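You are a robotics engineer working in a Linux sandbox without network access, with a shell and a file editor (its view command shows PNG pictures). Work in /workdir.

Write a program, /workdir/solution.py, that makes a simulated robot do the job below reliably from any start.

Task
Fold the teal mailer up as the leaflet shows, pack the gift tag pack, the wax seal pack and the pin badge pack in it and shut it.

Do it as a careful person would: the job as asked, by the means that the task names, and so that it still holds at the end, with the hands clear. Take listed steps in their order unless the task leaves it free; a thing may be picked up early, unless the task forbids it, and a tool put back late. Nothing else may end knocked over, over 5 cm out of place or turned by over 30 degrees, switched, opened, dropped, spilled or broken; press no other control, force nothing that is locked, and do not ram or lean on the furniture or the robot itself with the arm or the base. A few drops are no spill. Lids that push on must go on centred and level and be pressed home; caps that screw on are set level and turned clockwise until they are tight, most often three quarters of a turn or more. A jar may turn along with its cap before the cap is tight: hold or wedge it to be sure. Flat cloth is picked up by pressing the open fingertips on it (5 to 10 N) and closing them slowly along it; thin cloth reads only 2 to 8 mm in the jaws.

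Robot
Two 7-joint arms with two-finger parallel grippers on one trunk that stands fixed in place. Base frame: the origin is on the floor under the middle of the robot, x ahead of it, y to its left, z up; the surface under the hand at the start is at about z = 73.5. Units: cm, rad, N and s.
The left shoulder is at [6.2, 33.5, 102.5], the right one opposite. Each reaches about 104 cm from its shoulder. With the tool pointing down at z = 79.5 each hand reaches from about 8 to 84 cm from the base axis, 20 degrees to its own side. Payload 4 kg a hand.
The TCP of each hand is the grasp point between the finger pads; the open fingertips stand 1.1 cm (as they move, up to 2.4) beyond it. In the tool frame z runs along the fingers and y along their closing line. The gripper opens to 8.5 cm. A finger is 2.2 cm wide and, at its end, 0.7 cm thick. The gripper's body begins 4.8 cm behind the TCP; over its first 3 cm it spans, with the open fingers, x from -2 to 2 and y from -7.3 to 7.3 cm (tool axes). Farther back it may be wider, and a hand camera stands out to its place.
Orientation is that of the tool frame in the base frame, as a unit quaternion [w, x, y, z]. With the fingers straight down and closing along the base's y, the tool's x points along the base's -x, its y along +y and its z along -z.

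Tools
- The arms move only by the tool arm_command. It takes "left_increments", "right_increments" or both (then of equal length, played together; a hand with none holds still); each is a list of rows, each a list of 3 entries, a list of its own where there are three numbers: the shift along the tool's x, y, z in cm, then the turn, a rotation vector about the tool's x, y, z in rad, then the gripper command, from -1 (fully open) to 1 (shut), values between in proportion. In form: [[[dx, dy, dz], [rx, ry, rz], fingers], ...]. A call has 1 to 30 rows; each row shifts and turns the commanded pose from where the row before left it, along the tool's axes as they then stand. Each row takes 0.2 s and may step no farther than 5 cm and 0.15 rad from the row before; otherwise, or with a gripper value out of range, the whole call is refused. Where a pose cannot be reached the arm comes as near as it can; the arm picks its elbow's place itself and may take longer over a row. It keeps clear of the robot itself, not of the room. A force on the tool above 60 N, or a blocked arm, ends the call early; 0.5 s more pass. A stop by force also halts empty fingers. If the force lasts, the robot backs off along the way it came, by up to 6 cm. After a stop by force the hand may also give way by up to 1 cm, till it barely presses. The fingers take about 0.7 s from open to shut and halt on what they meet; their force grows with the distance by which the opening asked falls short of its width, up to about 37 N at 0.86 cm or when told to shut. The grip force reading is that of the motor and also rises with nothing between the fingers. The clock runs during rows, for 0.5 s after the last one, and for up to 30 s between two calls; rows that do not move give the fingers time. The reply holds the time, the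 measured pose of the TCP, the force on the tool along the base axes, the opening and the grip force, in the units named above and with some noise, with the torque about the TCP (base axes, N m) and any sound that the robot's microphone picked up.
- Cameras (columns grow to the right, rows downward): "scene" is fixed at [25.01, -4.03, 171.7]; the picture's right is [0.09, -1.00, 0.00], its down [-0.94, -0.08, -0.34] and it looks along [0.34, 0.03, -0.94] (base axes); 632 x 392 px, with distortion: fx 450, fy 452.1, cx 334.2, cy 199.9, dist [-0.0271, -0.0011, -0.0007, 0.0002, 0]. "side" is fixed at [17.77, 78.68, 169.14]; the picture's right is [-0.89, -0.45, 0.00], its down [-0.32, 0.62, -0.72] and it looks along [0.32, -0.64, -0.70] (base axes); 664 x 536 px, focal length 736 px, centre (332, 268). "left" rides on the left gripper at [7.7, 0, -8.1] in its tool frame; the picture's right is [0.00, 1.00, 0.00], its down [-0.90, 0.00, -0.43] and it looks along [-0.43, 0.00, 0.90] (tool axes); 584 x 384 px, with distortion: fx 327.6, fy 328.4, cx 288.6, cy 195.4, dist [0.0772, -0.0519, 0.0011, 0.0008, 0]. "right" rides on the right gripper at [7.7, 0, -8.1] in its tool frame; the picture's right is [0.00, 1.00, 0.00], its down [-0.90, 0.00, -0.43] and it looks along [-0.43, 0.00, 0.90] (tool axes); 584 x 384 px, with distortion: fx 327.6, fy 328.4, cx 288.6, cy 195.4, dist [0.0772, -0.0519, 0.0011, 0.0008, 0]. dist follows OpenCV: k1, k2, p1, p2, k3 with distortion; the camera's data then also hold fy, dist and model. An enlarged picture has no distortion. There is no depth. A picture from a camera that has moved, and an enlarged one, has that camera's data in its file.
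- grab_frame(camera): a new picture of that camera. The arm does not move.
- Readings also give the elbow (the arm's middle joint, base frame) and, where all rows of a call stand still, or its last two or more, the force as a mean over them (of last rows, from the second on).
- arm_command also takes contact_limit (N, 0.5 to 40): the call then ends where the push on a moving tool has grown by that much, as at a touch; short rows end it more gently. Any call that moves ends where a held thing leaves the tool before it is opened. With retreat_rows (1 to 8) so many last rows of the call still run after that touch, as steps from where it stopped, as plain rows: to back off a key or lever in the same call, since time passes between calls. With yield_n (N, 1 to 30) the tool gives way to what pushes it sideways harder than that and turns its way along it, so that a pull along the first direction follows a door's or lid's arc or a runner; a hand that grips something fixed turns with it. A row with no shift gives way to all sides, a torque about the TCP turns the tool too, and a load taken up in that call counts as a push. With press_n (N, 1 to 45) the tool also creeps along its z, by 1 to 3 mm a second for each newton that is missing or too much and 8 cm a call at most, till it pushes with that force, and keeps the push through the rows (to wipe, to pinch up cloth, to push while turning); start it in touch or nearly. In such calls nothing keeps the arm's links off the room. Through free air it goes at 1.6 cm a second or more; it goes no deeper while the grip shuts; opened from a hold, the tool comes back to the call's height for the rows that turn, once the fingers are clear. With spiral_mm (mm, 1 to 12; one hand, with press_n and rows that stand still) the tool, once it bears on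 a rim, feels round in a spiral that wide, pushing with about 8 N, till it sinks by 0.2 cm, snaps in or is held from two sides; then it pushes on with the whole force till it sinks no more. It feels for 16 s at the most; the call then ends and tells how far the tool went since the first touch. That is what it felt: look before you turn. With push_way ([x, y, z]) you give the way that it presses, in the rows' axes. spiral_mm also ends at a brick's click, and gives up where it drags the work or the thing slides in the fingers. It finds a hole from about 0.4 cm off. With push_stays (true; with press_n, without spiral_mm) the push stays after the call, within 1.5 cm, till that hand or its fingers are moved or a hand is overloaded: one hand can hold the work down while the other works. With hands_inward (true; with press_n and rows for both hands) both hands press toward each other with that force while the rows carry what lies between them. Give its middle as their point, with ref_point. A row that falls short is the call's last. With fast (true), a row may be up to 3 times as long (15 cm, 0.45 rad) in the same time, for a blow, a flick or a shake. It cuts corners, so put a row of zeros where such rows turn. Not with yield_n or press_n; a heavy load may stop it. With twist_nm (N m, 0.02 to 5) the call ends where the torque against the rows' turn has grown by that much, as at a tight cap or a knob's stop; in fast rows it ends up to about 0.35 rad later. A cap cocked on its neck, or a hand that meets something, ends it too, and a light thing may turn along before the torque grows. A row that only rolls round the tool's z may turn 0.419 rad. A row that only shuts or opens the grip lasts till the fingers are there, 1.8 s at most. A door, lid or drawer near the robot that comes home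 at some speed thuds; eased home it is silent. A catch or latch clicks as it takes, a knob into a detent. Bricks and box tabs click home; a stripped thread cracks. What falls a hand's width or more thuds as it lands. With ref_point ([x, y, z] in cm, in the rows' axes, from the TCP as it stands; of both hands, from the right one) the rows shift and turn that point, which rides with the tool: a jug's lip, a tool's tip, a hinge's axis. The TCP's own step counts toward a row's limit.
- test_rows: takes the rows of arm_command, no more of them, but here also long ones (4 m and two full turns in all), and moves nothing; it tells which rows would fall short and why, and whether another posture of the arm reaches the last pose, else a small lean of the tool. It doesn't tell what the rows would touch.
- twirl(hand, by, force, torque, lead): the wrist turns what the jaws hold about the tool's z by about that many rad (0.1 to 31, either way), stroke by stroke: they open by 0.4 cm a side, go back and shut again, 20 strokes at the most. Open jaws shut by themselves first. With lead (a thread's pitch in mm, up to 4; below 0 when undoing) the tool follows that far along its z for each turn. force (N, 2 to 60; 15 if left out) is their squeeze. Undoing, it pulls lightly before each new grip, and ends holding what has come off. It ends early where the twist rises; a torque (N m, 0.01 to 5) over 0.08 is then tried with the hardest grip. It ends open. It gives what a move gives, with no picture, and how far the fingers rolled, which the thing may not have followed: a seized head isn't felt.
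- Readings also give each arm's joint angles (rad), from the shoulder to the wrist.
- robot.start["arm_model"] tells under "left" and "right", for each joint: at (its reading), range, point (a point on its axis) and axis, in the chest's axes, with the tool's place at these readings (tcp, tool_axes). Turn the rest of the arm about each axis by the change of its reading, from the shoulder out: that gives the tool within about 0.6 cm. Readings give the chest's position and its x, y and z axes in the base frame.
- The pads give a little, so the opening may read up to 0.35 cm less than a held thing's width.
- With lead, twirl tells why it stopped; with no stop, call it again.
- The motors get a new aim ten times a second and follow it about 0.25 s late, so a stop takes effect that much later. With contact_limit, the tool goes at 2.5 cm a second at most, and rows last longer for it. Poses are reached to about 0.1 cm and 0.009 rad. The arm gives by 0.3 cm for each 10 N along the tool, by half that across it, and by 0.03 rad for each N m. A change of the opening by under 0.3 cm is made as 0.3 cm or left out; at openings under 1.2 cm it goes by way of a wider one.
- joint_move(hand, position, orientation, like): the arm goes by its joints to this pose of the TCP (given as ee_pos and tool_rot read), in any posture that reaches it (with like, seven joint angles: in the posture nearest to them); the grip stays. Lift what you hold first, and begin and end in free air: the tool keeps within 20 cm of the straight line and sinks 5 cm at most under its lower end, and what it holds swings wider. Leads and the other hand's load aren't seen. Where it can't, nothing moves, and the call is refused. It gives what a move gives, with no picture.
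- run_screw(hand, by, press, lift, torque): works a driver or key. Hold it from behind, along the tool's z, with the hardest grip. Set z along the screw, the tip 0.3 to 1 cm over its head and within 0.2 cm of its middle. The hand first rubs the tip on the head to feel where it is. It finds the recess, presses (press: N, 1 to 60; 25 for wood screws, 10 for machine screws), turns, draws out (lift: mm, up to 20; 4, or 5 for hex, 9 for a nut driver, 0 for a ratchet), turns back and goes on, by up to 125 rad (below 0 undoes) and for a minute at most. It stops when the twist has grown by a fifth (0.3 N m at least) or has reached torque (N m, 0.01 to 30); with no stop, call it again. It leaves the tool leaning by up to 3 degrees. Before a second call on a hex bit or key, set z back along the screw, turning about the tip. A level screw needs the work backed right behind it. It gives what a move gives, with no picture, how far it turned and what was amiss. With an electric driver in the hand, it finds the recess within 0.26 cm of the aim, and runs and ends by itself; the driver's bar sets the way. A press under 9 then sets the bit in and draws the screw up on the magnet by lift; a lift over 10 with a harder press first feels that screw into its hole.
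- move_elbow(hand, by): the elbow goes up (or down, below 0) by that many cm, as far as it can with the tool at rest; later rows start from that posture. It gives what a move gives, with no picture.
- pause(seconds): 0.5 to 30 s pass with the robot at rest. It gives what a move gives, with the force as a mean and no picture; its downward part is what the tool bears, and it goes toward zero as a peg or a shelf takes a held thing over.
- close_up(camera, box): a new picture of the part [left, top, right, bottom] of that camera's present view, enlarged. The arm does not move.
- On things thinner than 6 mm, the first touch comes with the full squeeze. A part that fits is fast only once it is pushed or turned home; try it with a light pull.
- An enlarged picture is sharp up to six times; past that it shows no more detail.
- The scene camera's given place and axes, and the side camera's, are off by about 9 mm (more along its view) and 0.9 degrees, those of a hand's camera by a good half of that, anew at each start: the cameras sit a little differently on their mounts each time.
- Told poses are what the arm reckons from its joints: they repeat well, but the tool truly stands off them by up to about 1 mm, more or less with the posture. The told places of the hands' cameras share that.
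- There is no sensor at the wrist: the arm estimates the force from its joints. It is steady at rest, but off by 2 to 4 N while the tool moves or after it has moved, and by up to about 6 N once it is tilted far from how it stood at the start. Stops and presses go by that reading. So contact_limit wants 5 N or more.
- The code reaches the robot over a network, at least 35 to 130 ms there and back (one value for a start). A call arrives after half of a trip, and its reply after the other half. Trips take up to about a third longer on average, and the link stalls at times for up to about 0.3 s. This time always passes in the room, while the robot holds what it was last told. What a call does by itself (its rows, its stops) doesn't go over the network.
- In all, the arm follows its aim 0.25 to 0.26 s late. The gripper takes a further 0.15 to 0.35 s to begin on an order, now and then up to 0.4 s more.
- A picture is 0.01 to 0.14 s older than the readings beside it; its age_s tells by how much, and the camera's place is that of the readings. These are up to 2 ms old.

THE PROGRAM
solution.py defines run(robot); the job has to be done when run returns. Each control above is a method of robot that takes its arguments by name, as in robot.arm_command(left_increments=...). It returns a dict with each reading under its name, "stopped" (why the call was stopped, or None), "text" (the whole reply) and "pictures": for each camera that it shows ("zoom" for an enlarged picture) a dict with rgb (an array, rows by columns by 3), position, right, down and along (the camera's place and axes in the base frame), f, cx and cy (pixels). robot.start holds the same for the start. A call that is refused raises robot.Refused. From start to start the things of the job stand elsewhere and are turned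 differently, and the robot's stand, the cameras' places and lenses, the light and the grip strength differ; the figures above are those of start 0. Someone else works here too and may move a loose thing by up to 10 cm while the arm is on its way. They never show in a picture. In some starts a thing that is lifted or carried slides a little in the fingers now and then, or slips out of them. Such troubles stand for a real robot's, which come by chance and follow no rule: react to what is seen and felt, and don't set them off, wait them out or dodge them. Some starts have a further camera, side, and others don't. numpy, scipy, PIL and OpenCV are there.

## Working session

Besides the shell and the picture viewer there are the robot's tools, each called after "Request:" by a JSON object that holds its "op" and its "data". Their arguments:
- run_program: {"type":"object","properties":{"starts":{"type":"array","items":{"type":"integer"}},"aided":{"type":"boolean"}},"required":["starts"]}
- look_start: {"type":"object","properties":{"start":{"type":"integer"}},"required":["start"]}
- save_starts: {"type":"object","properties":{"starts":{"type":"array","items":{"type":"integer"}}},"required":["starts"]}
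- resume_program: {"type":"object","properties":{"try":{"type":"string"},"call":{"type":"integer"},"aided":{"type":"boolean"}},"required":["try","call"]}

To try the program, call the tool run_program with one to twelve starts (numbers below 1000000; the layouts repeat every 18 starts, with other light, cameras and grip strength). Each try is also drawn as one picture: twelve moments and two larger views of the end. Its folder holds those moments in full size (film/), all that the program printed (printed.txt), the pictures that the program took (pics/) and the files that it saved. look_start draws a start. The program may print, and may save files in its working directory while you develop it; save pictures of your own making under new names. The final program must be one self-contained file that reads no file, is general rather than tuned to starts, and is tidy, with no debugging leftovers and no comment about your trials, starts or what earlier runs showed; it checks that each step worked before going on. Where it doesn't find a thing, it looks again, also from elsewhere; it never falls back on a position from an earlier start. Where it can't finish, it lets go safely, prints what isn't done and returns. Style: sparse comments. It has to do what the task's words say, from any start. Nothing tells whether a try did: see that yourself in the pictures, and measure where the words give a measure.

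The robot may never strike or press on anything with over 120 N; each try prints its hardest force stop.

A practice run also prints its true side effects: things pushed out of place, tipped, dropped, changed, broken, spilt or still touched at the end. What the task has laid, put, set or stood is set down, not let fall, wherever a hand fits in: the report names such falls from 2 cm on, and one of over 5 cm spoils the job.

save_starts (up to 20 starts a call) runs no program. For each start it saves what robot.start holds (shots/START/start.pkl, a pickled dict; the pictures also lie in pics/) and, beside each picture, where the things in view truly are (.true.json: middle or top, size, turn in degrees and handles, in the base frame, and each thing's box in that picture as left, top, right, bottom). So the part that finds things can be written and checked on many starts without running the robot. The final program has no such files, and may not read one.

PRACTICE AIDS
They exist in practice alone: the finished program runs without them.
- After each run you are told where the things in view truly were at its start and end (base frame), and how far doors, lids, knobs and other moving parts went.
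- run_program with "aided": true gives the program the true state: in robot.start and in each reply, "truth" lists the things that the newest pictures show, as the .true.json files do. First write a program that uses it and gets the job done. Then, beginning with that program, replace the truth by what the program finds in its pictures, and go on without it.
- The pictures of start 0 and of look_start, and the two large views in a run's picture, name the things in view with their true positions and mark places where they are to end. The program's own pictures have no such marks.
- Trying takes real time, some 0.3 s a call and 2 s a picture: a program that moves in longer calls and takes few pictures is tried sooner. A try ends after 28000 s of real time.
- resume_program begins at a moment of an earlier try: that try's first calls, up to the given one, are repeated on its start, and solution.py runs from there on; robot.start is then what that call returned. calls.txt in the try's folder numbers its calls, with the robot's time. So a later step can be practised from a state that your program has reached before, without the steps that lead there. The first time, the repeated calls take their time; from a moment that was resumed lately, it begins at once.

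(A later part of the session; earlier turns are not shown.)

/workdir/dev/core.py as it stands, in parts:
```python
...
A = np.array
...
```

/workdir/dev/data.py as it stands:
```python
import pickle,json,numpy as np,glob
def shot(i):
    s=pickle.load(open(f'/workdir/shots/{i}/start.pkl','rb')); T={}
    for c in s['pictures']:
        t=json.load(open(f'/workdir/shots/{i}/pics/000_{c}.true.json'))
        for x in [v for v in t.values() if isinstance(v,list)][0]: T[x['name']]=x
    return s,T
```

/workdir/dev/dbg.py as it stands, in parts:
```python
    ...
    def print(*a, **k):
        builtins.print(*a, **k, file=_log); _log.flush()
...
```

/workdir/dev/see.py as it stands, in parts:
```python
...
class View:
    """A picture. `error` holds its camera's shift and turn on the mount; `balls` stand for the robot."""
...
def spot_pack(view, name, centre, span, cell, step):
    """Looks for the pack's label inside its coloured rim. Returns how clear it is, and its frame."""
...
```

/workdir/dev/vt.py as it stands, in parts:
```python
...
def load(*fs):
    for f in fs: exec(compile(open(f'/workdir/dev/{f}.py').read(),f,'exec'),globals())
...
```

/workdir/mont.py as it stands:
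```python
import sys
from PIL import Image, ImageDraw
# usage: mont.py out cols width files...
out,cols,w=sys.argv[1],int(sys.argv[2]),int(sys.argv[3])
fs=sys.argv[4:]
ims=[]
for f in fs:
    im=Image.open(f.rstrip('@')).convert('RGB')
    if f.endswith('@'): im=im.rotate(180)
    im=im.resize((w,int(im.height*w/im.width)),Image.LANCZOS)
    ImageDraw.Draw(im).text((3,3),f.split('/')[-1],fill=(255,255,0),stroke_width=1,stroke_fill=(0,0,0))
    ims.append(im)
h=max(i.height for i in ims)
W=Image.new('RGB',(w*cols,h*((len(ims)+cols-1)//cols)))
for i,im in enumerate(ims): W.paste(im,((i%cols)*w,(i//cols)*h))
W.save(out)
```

```bash
cd /workdir && ./S 018 9 220 | head -60; python3 - <<'E'
import sys; sys.path.insert(0,'dev')
from data import shot
import numpy as np
for i in range(18):
    s,T=shot(i)
    m=T['teal mailer']; 
    o=f"{i} box {m['centre'][0]:.0f},{m['centre'][1]:.0f},{(m['yaw']+270)%360-180:.0f} |"
    for k,t in T.items():
        if 'mailer' in k: continue
        c=t.get('centre') or t.get('top') or t.get('middle')
        if c is None: continue
        o+=f" {k.split()[0][:6]}{'' if 'pack' in k else '_'+k.split()[-1][:4]} {c[0]:.0f},{c[1]:.0f}"+(f",{t['yaw']:.0f}" if 'pack' in k else '')
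    print(o)
E
nproc
```

```text
ready #2 t=18.1 box [49.4, -8.1] -5 |l e0.02,0.1 F[ 0 -1 -1] w8.51 |r e0.00,0.0 F[ 0 0 -1] w8.51
flat #10 t=25.6 box [49.4, -5.5] -2 
flat #17 t=32.0 box [49.4, -5.3] -1 
up #21 t=42.6 box [55.7, -5.7, 79.6] 2 t90 bw=90 fw=6 low=-10 |l e0.21,0.2 F[-4 2 26] w0.0 |r e0.09,0.6 F[-2 0 1] w0.0
down #22 t=45.7 box [51.1, -5.9, 77.3] 2 t37 bw=37 |l e0.20,0.3 F[-4 2 26] w0.0 |r e0.19,0.4 F[-0 -1 -0] w0.0
air #24 t=50.0 box [51.1, -5.9, 77.2] 2 t37 |l e0.12,0.4 F[-0 -3 -1] w0.0 |r e0.17,0.8 F[-0 0 -1] w7.56
lifted #27 t=50.0 box [51.1, -5.9, 77.2] 2 t37 
held #30 t=53.5 box [49.8, -5.9] 2 bw=34 |l e0.15,0.3 F[-1 -2 -0] w0.0 |r e0.00,0.0 F[-2 -1 31] w7.88
over #31 t=58.4 box [49.8, -5.9] 2 bw=136 |l e0.30,0.7 F[ 5 -0 2] w0.0 |r e0.03,0.1 F[-2 -0 34] w7.92
hard #32 t=62.0 box [49.8, -5.9] 2 bw=151 lbe=-31 rbe=-31 |l e0.00,0.0 F[ 6 3 43] w0.0 |r e0.02,0.1 F[-2 -1 34] w7.88
eased #33 t=64.0 box [49.6, -5.9] 2 bw=149 lbe=-36 rbe=-36 |l e0.00,0.0 F[ 6 -2 4] w0.0
rest #34 t=68.9 box [49.6, -5.9] 2 lbe=-16 rbe=-16 |l e0.00,0.0 F[-2 -1 0] w0.0 |r e0.04,0.2 F[-3 -1 34] w7.92
back #37 t=68.9 box [49.6, -5.9] 2 lbe=-16 rbe=-16
over #39 t=77.1 box [51.3, -5.9] -2 bw=83 fw=123 rbe=-16 |l e0.21,0.3 F[-3 -1 -1] w0.0 |r e0.27,1.1 F[ 1 2 34] w7.88
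hard #40 t=80.6 box [51.3, -5.9] -2 bw=83 fw=150 lfe=-28 rbe=-16 rfe=-28 |l e0.00,0.0 F[-9 9 42] w0.0 |r e0.24,1.2 F[ 1 2 34] w7.92
eased #41 t=82.6 box [51.3, -5.9] -2 bw=83 fw=146 lfe=-26 rbe=-16 rfe=-26 |l e0.00,0.0 F[-1 1 6] w0.0
rest #42 t=85.0 box [51.3, -5.9] -2 bw=83 fw=83 lfe=-12 rbe=-16 rfe=-12 |l e0.00,0.0 F[ 2 0 -1] w0.0 |r e0.25,1.0 F[ 1 2 34] w7.92
front #45 t=85.0 box [51.3, -5.9] -2 bw=83 fw=83 lfe=-12 rbe=-16 rfe=-12
pinched #48 t=93.4 box [51.3, -5.9] -2 fw=89 lbe=-16 lfe=172 rbe=-16 rfe=-12 |l e0.20,0.6 F[ 3 -2 -2] w0.76 |r e0.27,1.0 F[ 0 2 34] w7.92
ear #49 t=95.8 box [51.3, -5.9] -2 lfe=90 rbe=-16 rfe=-12 |l e0.14,0.2 F[ 0 -0 -2] w5.04 |r e0.27,1.0 F[ 0 2 35] w7.92
lf #52 t=95.8 box [51.3, -5.9] -2 lfe=90 rbe=-16 rfe=-12
pinched #55 t=102.9 box [51.2, -5.9] -1 bw=82 lbe=170 lfe=90 rbe=-16 rfe=-12 |l e0.11,0.2 F[-2 1 0] w1.84 |r e0.25,0.7 F[-0 2 34] w7.96
ear #56 t=105.3 box [51.2, -5.9] -1 lbe=90 lfe=90 rbe=-16 rfe=-12 |l e0.12,0.2 F[-1 -1 0] w5.0 |r e0.24,0.7 F[-1 2 34] w7.92
lb #59 t=105.3 box [51.2, -5.9] -1 lbe=90 lfe=90 rbe=-16 rfe=-12
pinched #67 t=119.8 box [51.2, -5.9] -1 bw=83 lbe=90 lfe=90 rbe=170 |l e0.06,0.0 F[-4 3 35] w7.92 |r e0.06,0.5 F[-0 0 -2] w1.93
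ear #68 t=122.2 box [51.2, -5.9] -1 lbe=90 lfe=90 rbe=89 rfe=-12 |l e0.06,0.2 F[-4 3 35] w7.92 |r e0.10,0.4 F[ 1 0 -2] w5.0
rb #71 t=122.2 box [51.2, -5.9] -1 lbe=90 lfe=90 rbe=89 rfe=-12
pinched #74 t=128.8 box [51.2, -5.9] -1 fw=87 lbe=90 lfe=90 rbe=89 rfe=172 |l e0.06,0.2 F[-5 2 35] w7.92 |r e0.15,0.2 F[ 2 2 -1] w0.92
ear #75 t=131.2 box [51.2, -5.9] -1 lbe=90 lfe=90 rbe=89 rfe=91 |l e0.06,0.2 F[-4 2 35] w7.92 |r e0.11,0.4 F[ 1 1 -1] w5.04
rf #78 t=131.2 box [51.2, -5.9] -1 lbe=90 lfe=90 rbe=89 rfe=91
slid #90 t=144.8 box [45.8, -6.0] -6 bw=77 fw=81 lbe=90 lfe=90 rbe=89 rfe=91 |l e0.00,0.0 F[ 0 7 30] w0.0 |r e0.04,0.2 F[ 0 0 -2] w0.0
below #91 t=147.1 box [45.8, -6.0] -6 bw=77 fw=81 lbe=90 lfe=90 rbe=89 rfe=91 |l e0.00,0.2 F[ 1 6 30] w0.0 |r e0.52,0.7 F[-4 -7 12] w0.0
curled #92 t=150.3 box [45.9, -6.0] -6 bw=76 fw=78 lbe=90 lfe=90 rbe=110 rfe=116 riw=32 row=95 rwt=60 |l e0.06,0.2 F[-2 0 3] w0.0 |r e0.00,0.0 F[-2 -0 3] w0.0
rest #93 t=152.9 box [45.9, -6.0] -6 bw=76 fw=76 lbe=90 lfe=90 rbe=89 rfe=91 riw=19 rwt=31 |l e0.09,0.3 F[-2 0 3] w0.0 |r e0.25,0.1 F[ 0 1 -1] w0.0
curled #96 t=152.9 box [45.9, -6.0] -6 bw=76 fw=76 lbe=90 lfe=90 rbe=89 rfe=91 riw=19 rwt=31
up #98 t=158.0 box [45.9, -6.0] -6 bw=76 fw=76 lbe=90 lfe=90 rbe=89 rfe=91 riw=22 row=78 rwt=40 |l e0.09,0.3 F[-1 -1 2] w0.0 |r e0.21,0.3 F[ 1 1 -1] w8.48
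(8, 7.8) #99 t=159.2 box [45.9, -6.0] -6 bw=76 fw=76 lbe=90 lfe=90 rbe=89 rfe=91 riw=30 row=78 rwt=53 |r e0.17,0.3 F[2 1 1] w5.69
(6.4, 7.6) #100 t=160.4 box [45.9, -6.0] -6 bw=76 fw=76 lbe=90 lfe=90 rbe=93 rfe=93 riw=30 row=89 rwt=52 |r e0.23,0.4 F[-0 -1 0] w5.4
(5.2, 7.2) #101 t=162.1 box [45.9, -6.0] -6 bw=76 fw=76 lbe=90 lfe=90 rbe=99 rfe=99 riw=32 row=92 rwt=55 |r e0.27,0.3 F[0 1 1] w5.4
(5.1, 5.8) #102 t=163.6 box [45.9, -6.0] -6 bw=76 fw=76 lbe=90 lfe=90 rbe=101 rfe=101 riw=49 row=92 rwt=57 |r e0.23,0.4 F[-1 2 2] w5.04
(5.8, 4.3) #103 t=164.7 box [45.9, -6.0] -6 bw=76 fw=76 lbe=90 lfe=90 rbe=98 rfe=98 riw=83 row=92 rwt=47 |r e0.14,0.5 F[0 1 5] w4.03
(6.9, 3.2) #104 t=166.7 box [45.9, -6.0] -6 bw=76 fw=76 lbe=90 lfe=90 rbe=90 rfe=90 riw=105 row=90 rwt=40 |r e0.34,0.7 F[-2 1 11] w3.04
(7.9, 2.9) #105 t=167.8 box [45.9, -6.0] -6 bw=77 fw=77 lbe=90 lfe=90 rbe=89 rfe=89 riw=109 row=89 rwt=39 |r e0.68,1.2 F[-2 6 15] w2.84
(8.3, 2.9) #106 t=168.8 box [45.9, -6.1] -6 bw=77 fw=77 lbe=90 lfe=90 rbe=89 rfe=89 riw=111 row=89 rwt=38 |r e0.76,0.7 F[-2 7 13] w2.75
(8.65, 2.9) #107 t=169.8 box [45.9, -6.1] -6 bw=77 fw=77 lbe=90 lfe=90 rbe=89 rfe=89 riw=112 row=89 rwt=38 |r e0.78,0.6 F[-2 8 14] w2.68
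open #108 t=171.5 box [45.9, -6.6] -6 bw=78 fw=78 lbe=89 lfe=90 rbe=89 rfe=89 riw=63 row=50 rwt=31 |l e0.12,0.2 F[ 0 -1 4] w0.0 |r e0.33,0.2 F[ 0 -0 -1] w2.95
locked #111 t=171.5 box [45.9, -6.6] -6 bw=78 fw=78 lbe=89 lfe=90 rbe=89 rfe=89 riw=62 row=50 rwt=31
slid #121 t=183.8 box [44.8, -6.5] -2 bw=77 fw=78 lbe=89 lfe=90 rbe=89 rfe=89 riw=71 row=39 rwt=36 |l e0.07,0.3 F[ 2 -1 1] w0.0 |r e0.00,0.0 F[-0 -4 31] w0.0
below #122 t=186.0 box [44.8, -6.6] -2 bw=77 fw=78 lbe=89 rbe=89 rfe=89 riw=71 row=39 rwt=35 |l e0.00,0.0 F[-2 2 4] w0.0 |r e0.09,0.3 F[-2 -1 6] w0.0
curled #123 t=188.9 box [44.9, -6.6] -2 bw=77 fw=78 lbe=89 lfe=90 rbe=89 rfe=89 riw=71 row=39 |l e0.07,0.3 F[ 0 -2 2] w0.0 |r e0.14,0.3 F[-1 -2 6] w0.0
rest #124 t=191.5 box [44.9, -6.6] -2 bw=77 fw=78 lbe=89 lfe=90 rbe=89 rfe=89 riw=71 row=39 rwt=35 |l e0.13,0.3 F[-3 -1 1] w0.0 |r e0.14,0.3 F[-1 -2 6] w0.0
curled #127 t=191.5 box [44.9, -6.6] -2 bw=77 fw=78 lbe=89 lfe=90 rbe=89 rfe=89 riw=71 row=39 rwt=35
up #129 t=196.6 box [44.9, -6.6] -2 bw=77 fw=78 lbe=89 lfe=90 rbe=89 rfe=89 riw=71 row=40 |l e0.10,0.4 F[-1 0 -1] w8.48 |r e0.14,0.3 F[-1 -1 5] w0.0
(8, 7.8) #130 t=197.7 box [44.9, -6.6] -2 bw=77 fw=78 lbe=89 lfe=90 rbe=89 rfe=89 riw=71 row=40 |l e0.06,0.4 F[-2 0 -1] w5.69
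(6.4, 7.6) #131 t=199.4 box [44.9, -6.6] -2 bw=77 fw=78 lbe=89 lfe=90 rbe=89 rfe=89 riw=71 row=40 |l e0.06,0.4 F[-2 0 -0] w5.36
(5.2, 7.2) #132 t=200.4 box [44.9, -6.6] -2 bw=77 fw=78 lbe=89 lfe=90 rbe=89 rfe=89 riw=71 row=40 |l e0.10,0.4 F[-2 0 -0] w5.36
(5.1, 5.8) #133 t=201.3 box [44.9, -6.6] -2 bw=77 fw=78 lbe=89 lfe=90 rbe=89 rfe=89 riw=71 row=40 |l e0.09,0.4 F[-1 -0 -0] w4.97
(5.8, 4.3) #134 t=202.5 box [44.9, -6.6] -2 bw=77 fw=78 lbe=89 lfe=90 rbe=89 rfe=89 riw=71 row=40 |l e0.05,0.3 F[-0 -1 0] w3.96
(6.9, 3.2) #135 t=203.7 box [44.9, -6.6] -2 bw=77 fw=78 lbe=90 lfe=90 rbe=89 rfe=89 riw=71 row=40 |l e0.07,0.2 F[-1 1 -1] w2.68
(7.9, 2.9) #136 t=205.2 box [44.9, -6.6] -2 bw=77 fw=78 lbe=90 lfe=90 rbe=89 rfe=89 riw=71 row=40 |l e0.07,0.4 F[-0 1 -2] w1.57
0 box 57,-6,-2 | gift 49,21,104 wax 53,-34,-104 pin 70,-29,-68 folded_t-sh 57,-51
1 box 61,3,25 | gift 55,30,140 wax 49,-22,86 pin 71,-25,167
2 box 57,-8,35 | gift 49,18,3 wax 65,-34,-38 pin 76,-34,96 folded_t-sh 57,-56
3 box 55,-1,-1 | gift 46,23,98 wax 45,-24,81 pin 76,-23,86 folded_t-sh 57,-46
4 box 57,5,-16 | gift 64,37,115 wax 63,-18,123 pin 88,-16,68 folded_t-sh 63,-36
5 box 54,1,-25 | gift 50,28,-156 wax 65,-25,179 pin 81,-25,-20
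6 box 56,4,6 | gift 66,27,-81 wax 65,-24,-29 pin 78,-14,-56 folded_t-sh 62,-41
7 box 55,-12,13 | gift 54,20,126 wax 46,-33,98 pin 78,-27,-29 folded_t-sh 58,-51
8 box 45,-3,5 | gift 40,25,-15 wax 62,-23,89 pin 74,-19,100 folded_t-sh 52,-46
9 box 49,-8,-5 | gift 74,13,45 wax 62,-32,172 pin 78,-27,72 folded_t-sh 58,-51
10 box 50,-4,4 | gift 41,25,108 wax 39,-29,-120 pin 73,-28,-76 folded_t-sh 53,-51
11 box 57,-0,-6 | gift 60,30,119 wax 79,-29,44 pin 78,-20,12
12 box 59,-0,-20 | gift 78,26,-11 wax 65,-28,-43 pin 79,-24,23 folded_t-sh 62,-46
13 box 60,1,10 | gift 55,30,107 wax 54,-26,43 pin 83,-14,178
14 box 52,3,-20 | gift 47,30,125 wax 51,-28,60 pin 76,-22,-52 folded_t-sh 58,-46
15 box 46,-2,-3 | gift 47,29,88 wax 76,-17,-59 pin 56,-24,-46 folded_t-sh 52,-41
16 box 60,4,-15 | gift 52,28,-34 wax 58,-24,-32 pin 67,-24,88 folded_t-sh 62,-46
17 box 61,-2,33 | gift 66,24,128 wax 54,-35,-10 pin 78,-32,47 folded_t-sh 62,-51
2
```

```bash
cd /workdir/runs/021_start9 && python3 ../../mont.py /workdir/v/a.png 3 480 over0.png held0.png packed0.png held1.png held2.png packed2.png
```

```text
(no output)
```

View /workdir/v/a.png

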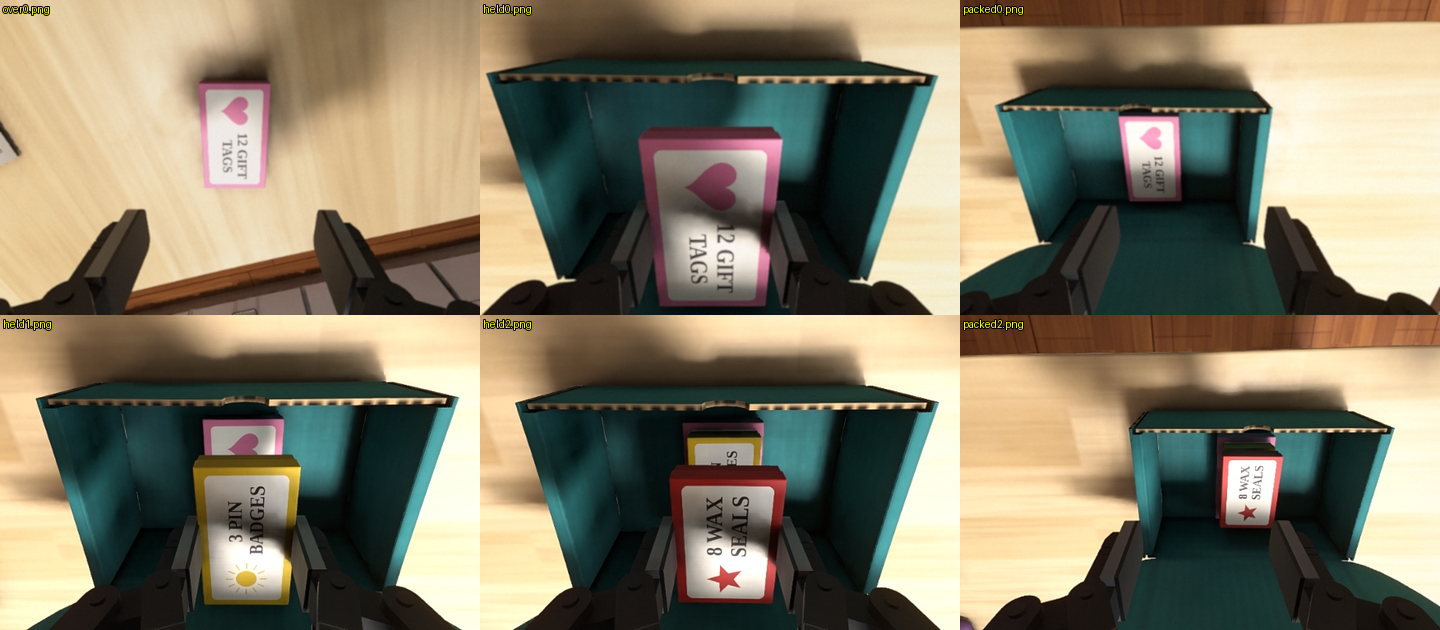

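```bash
cd /workdir && cat > /tmp/h.py <<'E'
exec(open('/workdir/dev/vt.py').read())
run='/workdir/runs/021_start9'
N=list(PACKS)
for tag in ('over','held','packed'):
  for n,name in enumerate(N):
    p,T=pickle.load(open(f'{run}/{tag}{n}.pkl','rb'))
    v=View(p,None,np.zeros(6),np.zeros((0,4)))
    t=T.get(name)
    if not t: print(tag,n,'no truth'); continue
    c=A(t['centre'])+[0,0,.8]
    for cell,step,span in((.2,6,10),(.1,2,7)):
        t0=time.time(); sc,F=spot_pack(v,name,c+[.5,.3,0],span,cell,step)
        print(tag,name,cell,round(sc,2),F and (F.o-c+[0,0,1.6]).round(2),F and round((F.yaw-t['yaw']+90)%180-90),round(time.time()-t0,2))
E
python3 /tmp/h.py
```

```text
over gift tag pack 0.2 0.78 [ 0.38 -0.08  0.  ] -1 0.01
over gift tag pack 0.1 0.86 [ 0.25 -0.14  0.  ] -1 0.05
over pin badge pack 0.2 0.86 [ 0.36 -0.32  0.  ] 1 0.01
over pin badge pack 0.1 0.97 [ 0.36 -0.32  0.  ] 1 0.05
over wax seal pack 0.2 0.5 [0.3  0.34 0.  ] -4 0.01
over wax seal pack 0.1 0.79 [0.32 0.43 0.  ] 0 0.05
held gift tag pack 0.2 1.16 [ 0.1 -0.3  0. ] 1 0.01
held gift tag pack 0.1 1.1 [ 0.  -0.3  0. ] 1 0.05
held pin badge pack 0.2 0 None None 0.01
held pin badge pack 0.1 0.3 [-0.1   0.38  0.  ] 3 0.05
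held wax seal pack 0.2 0 None None 0.01
held wax seal pack 0.1 0 None None 0.05
packed gift tag pack 0.2 1.29 [-0.1 -0.3  0. ] 1 0.01
packed gift tag pack 0.1 1.21 [ 0.  -0.3  0. ] 1 0.04
packed pin badge pack 0.2 0.84 [0.1 0.3 0. ] 1 0.01
packed pin badge pack 0.1 0.81 [0.1 0.3 0. ] 1 0.05
packed wax seal pack 0.2 0.84 [0.1 0.3 0. ] 1 0.01
packed wax seal pack 0.1 0.77 [0.1 0.3 0. ] 1 0.04
```

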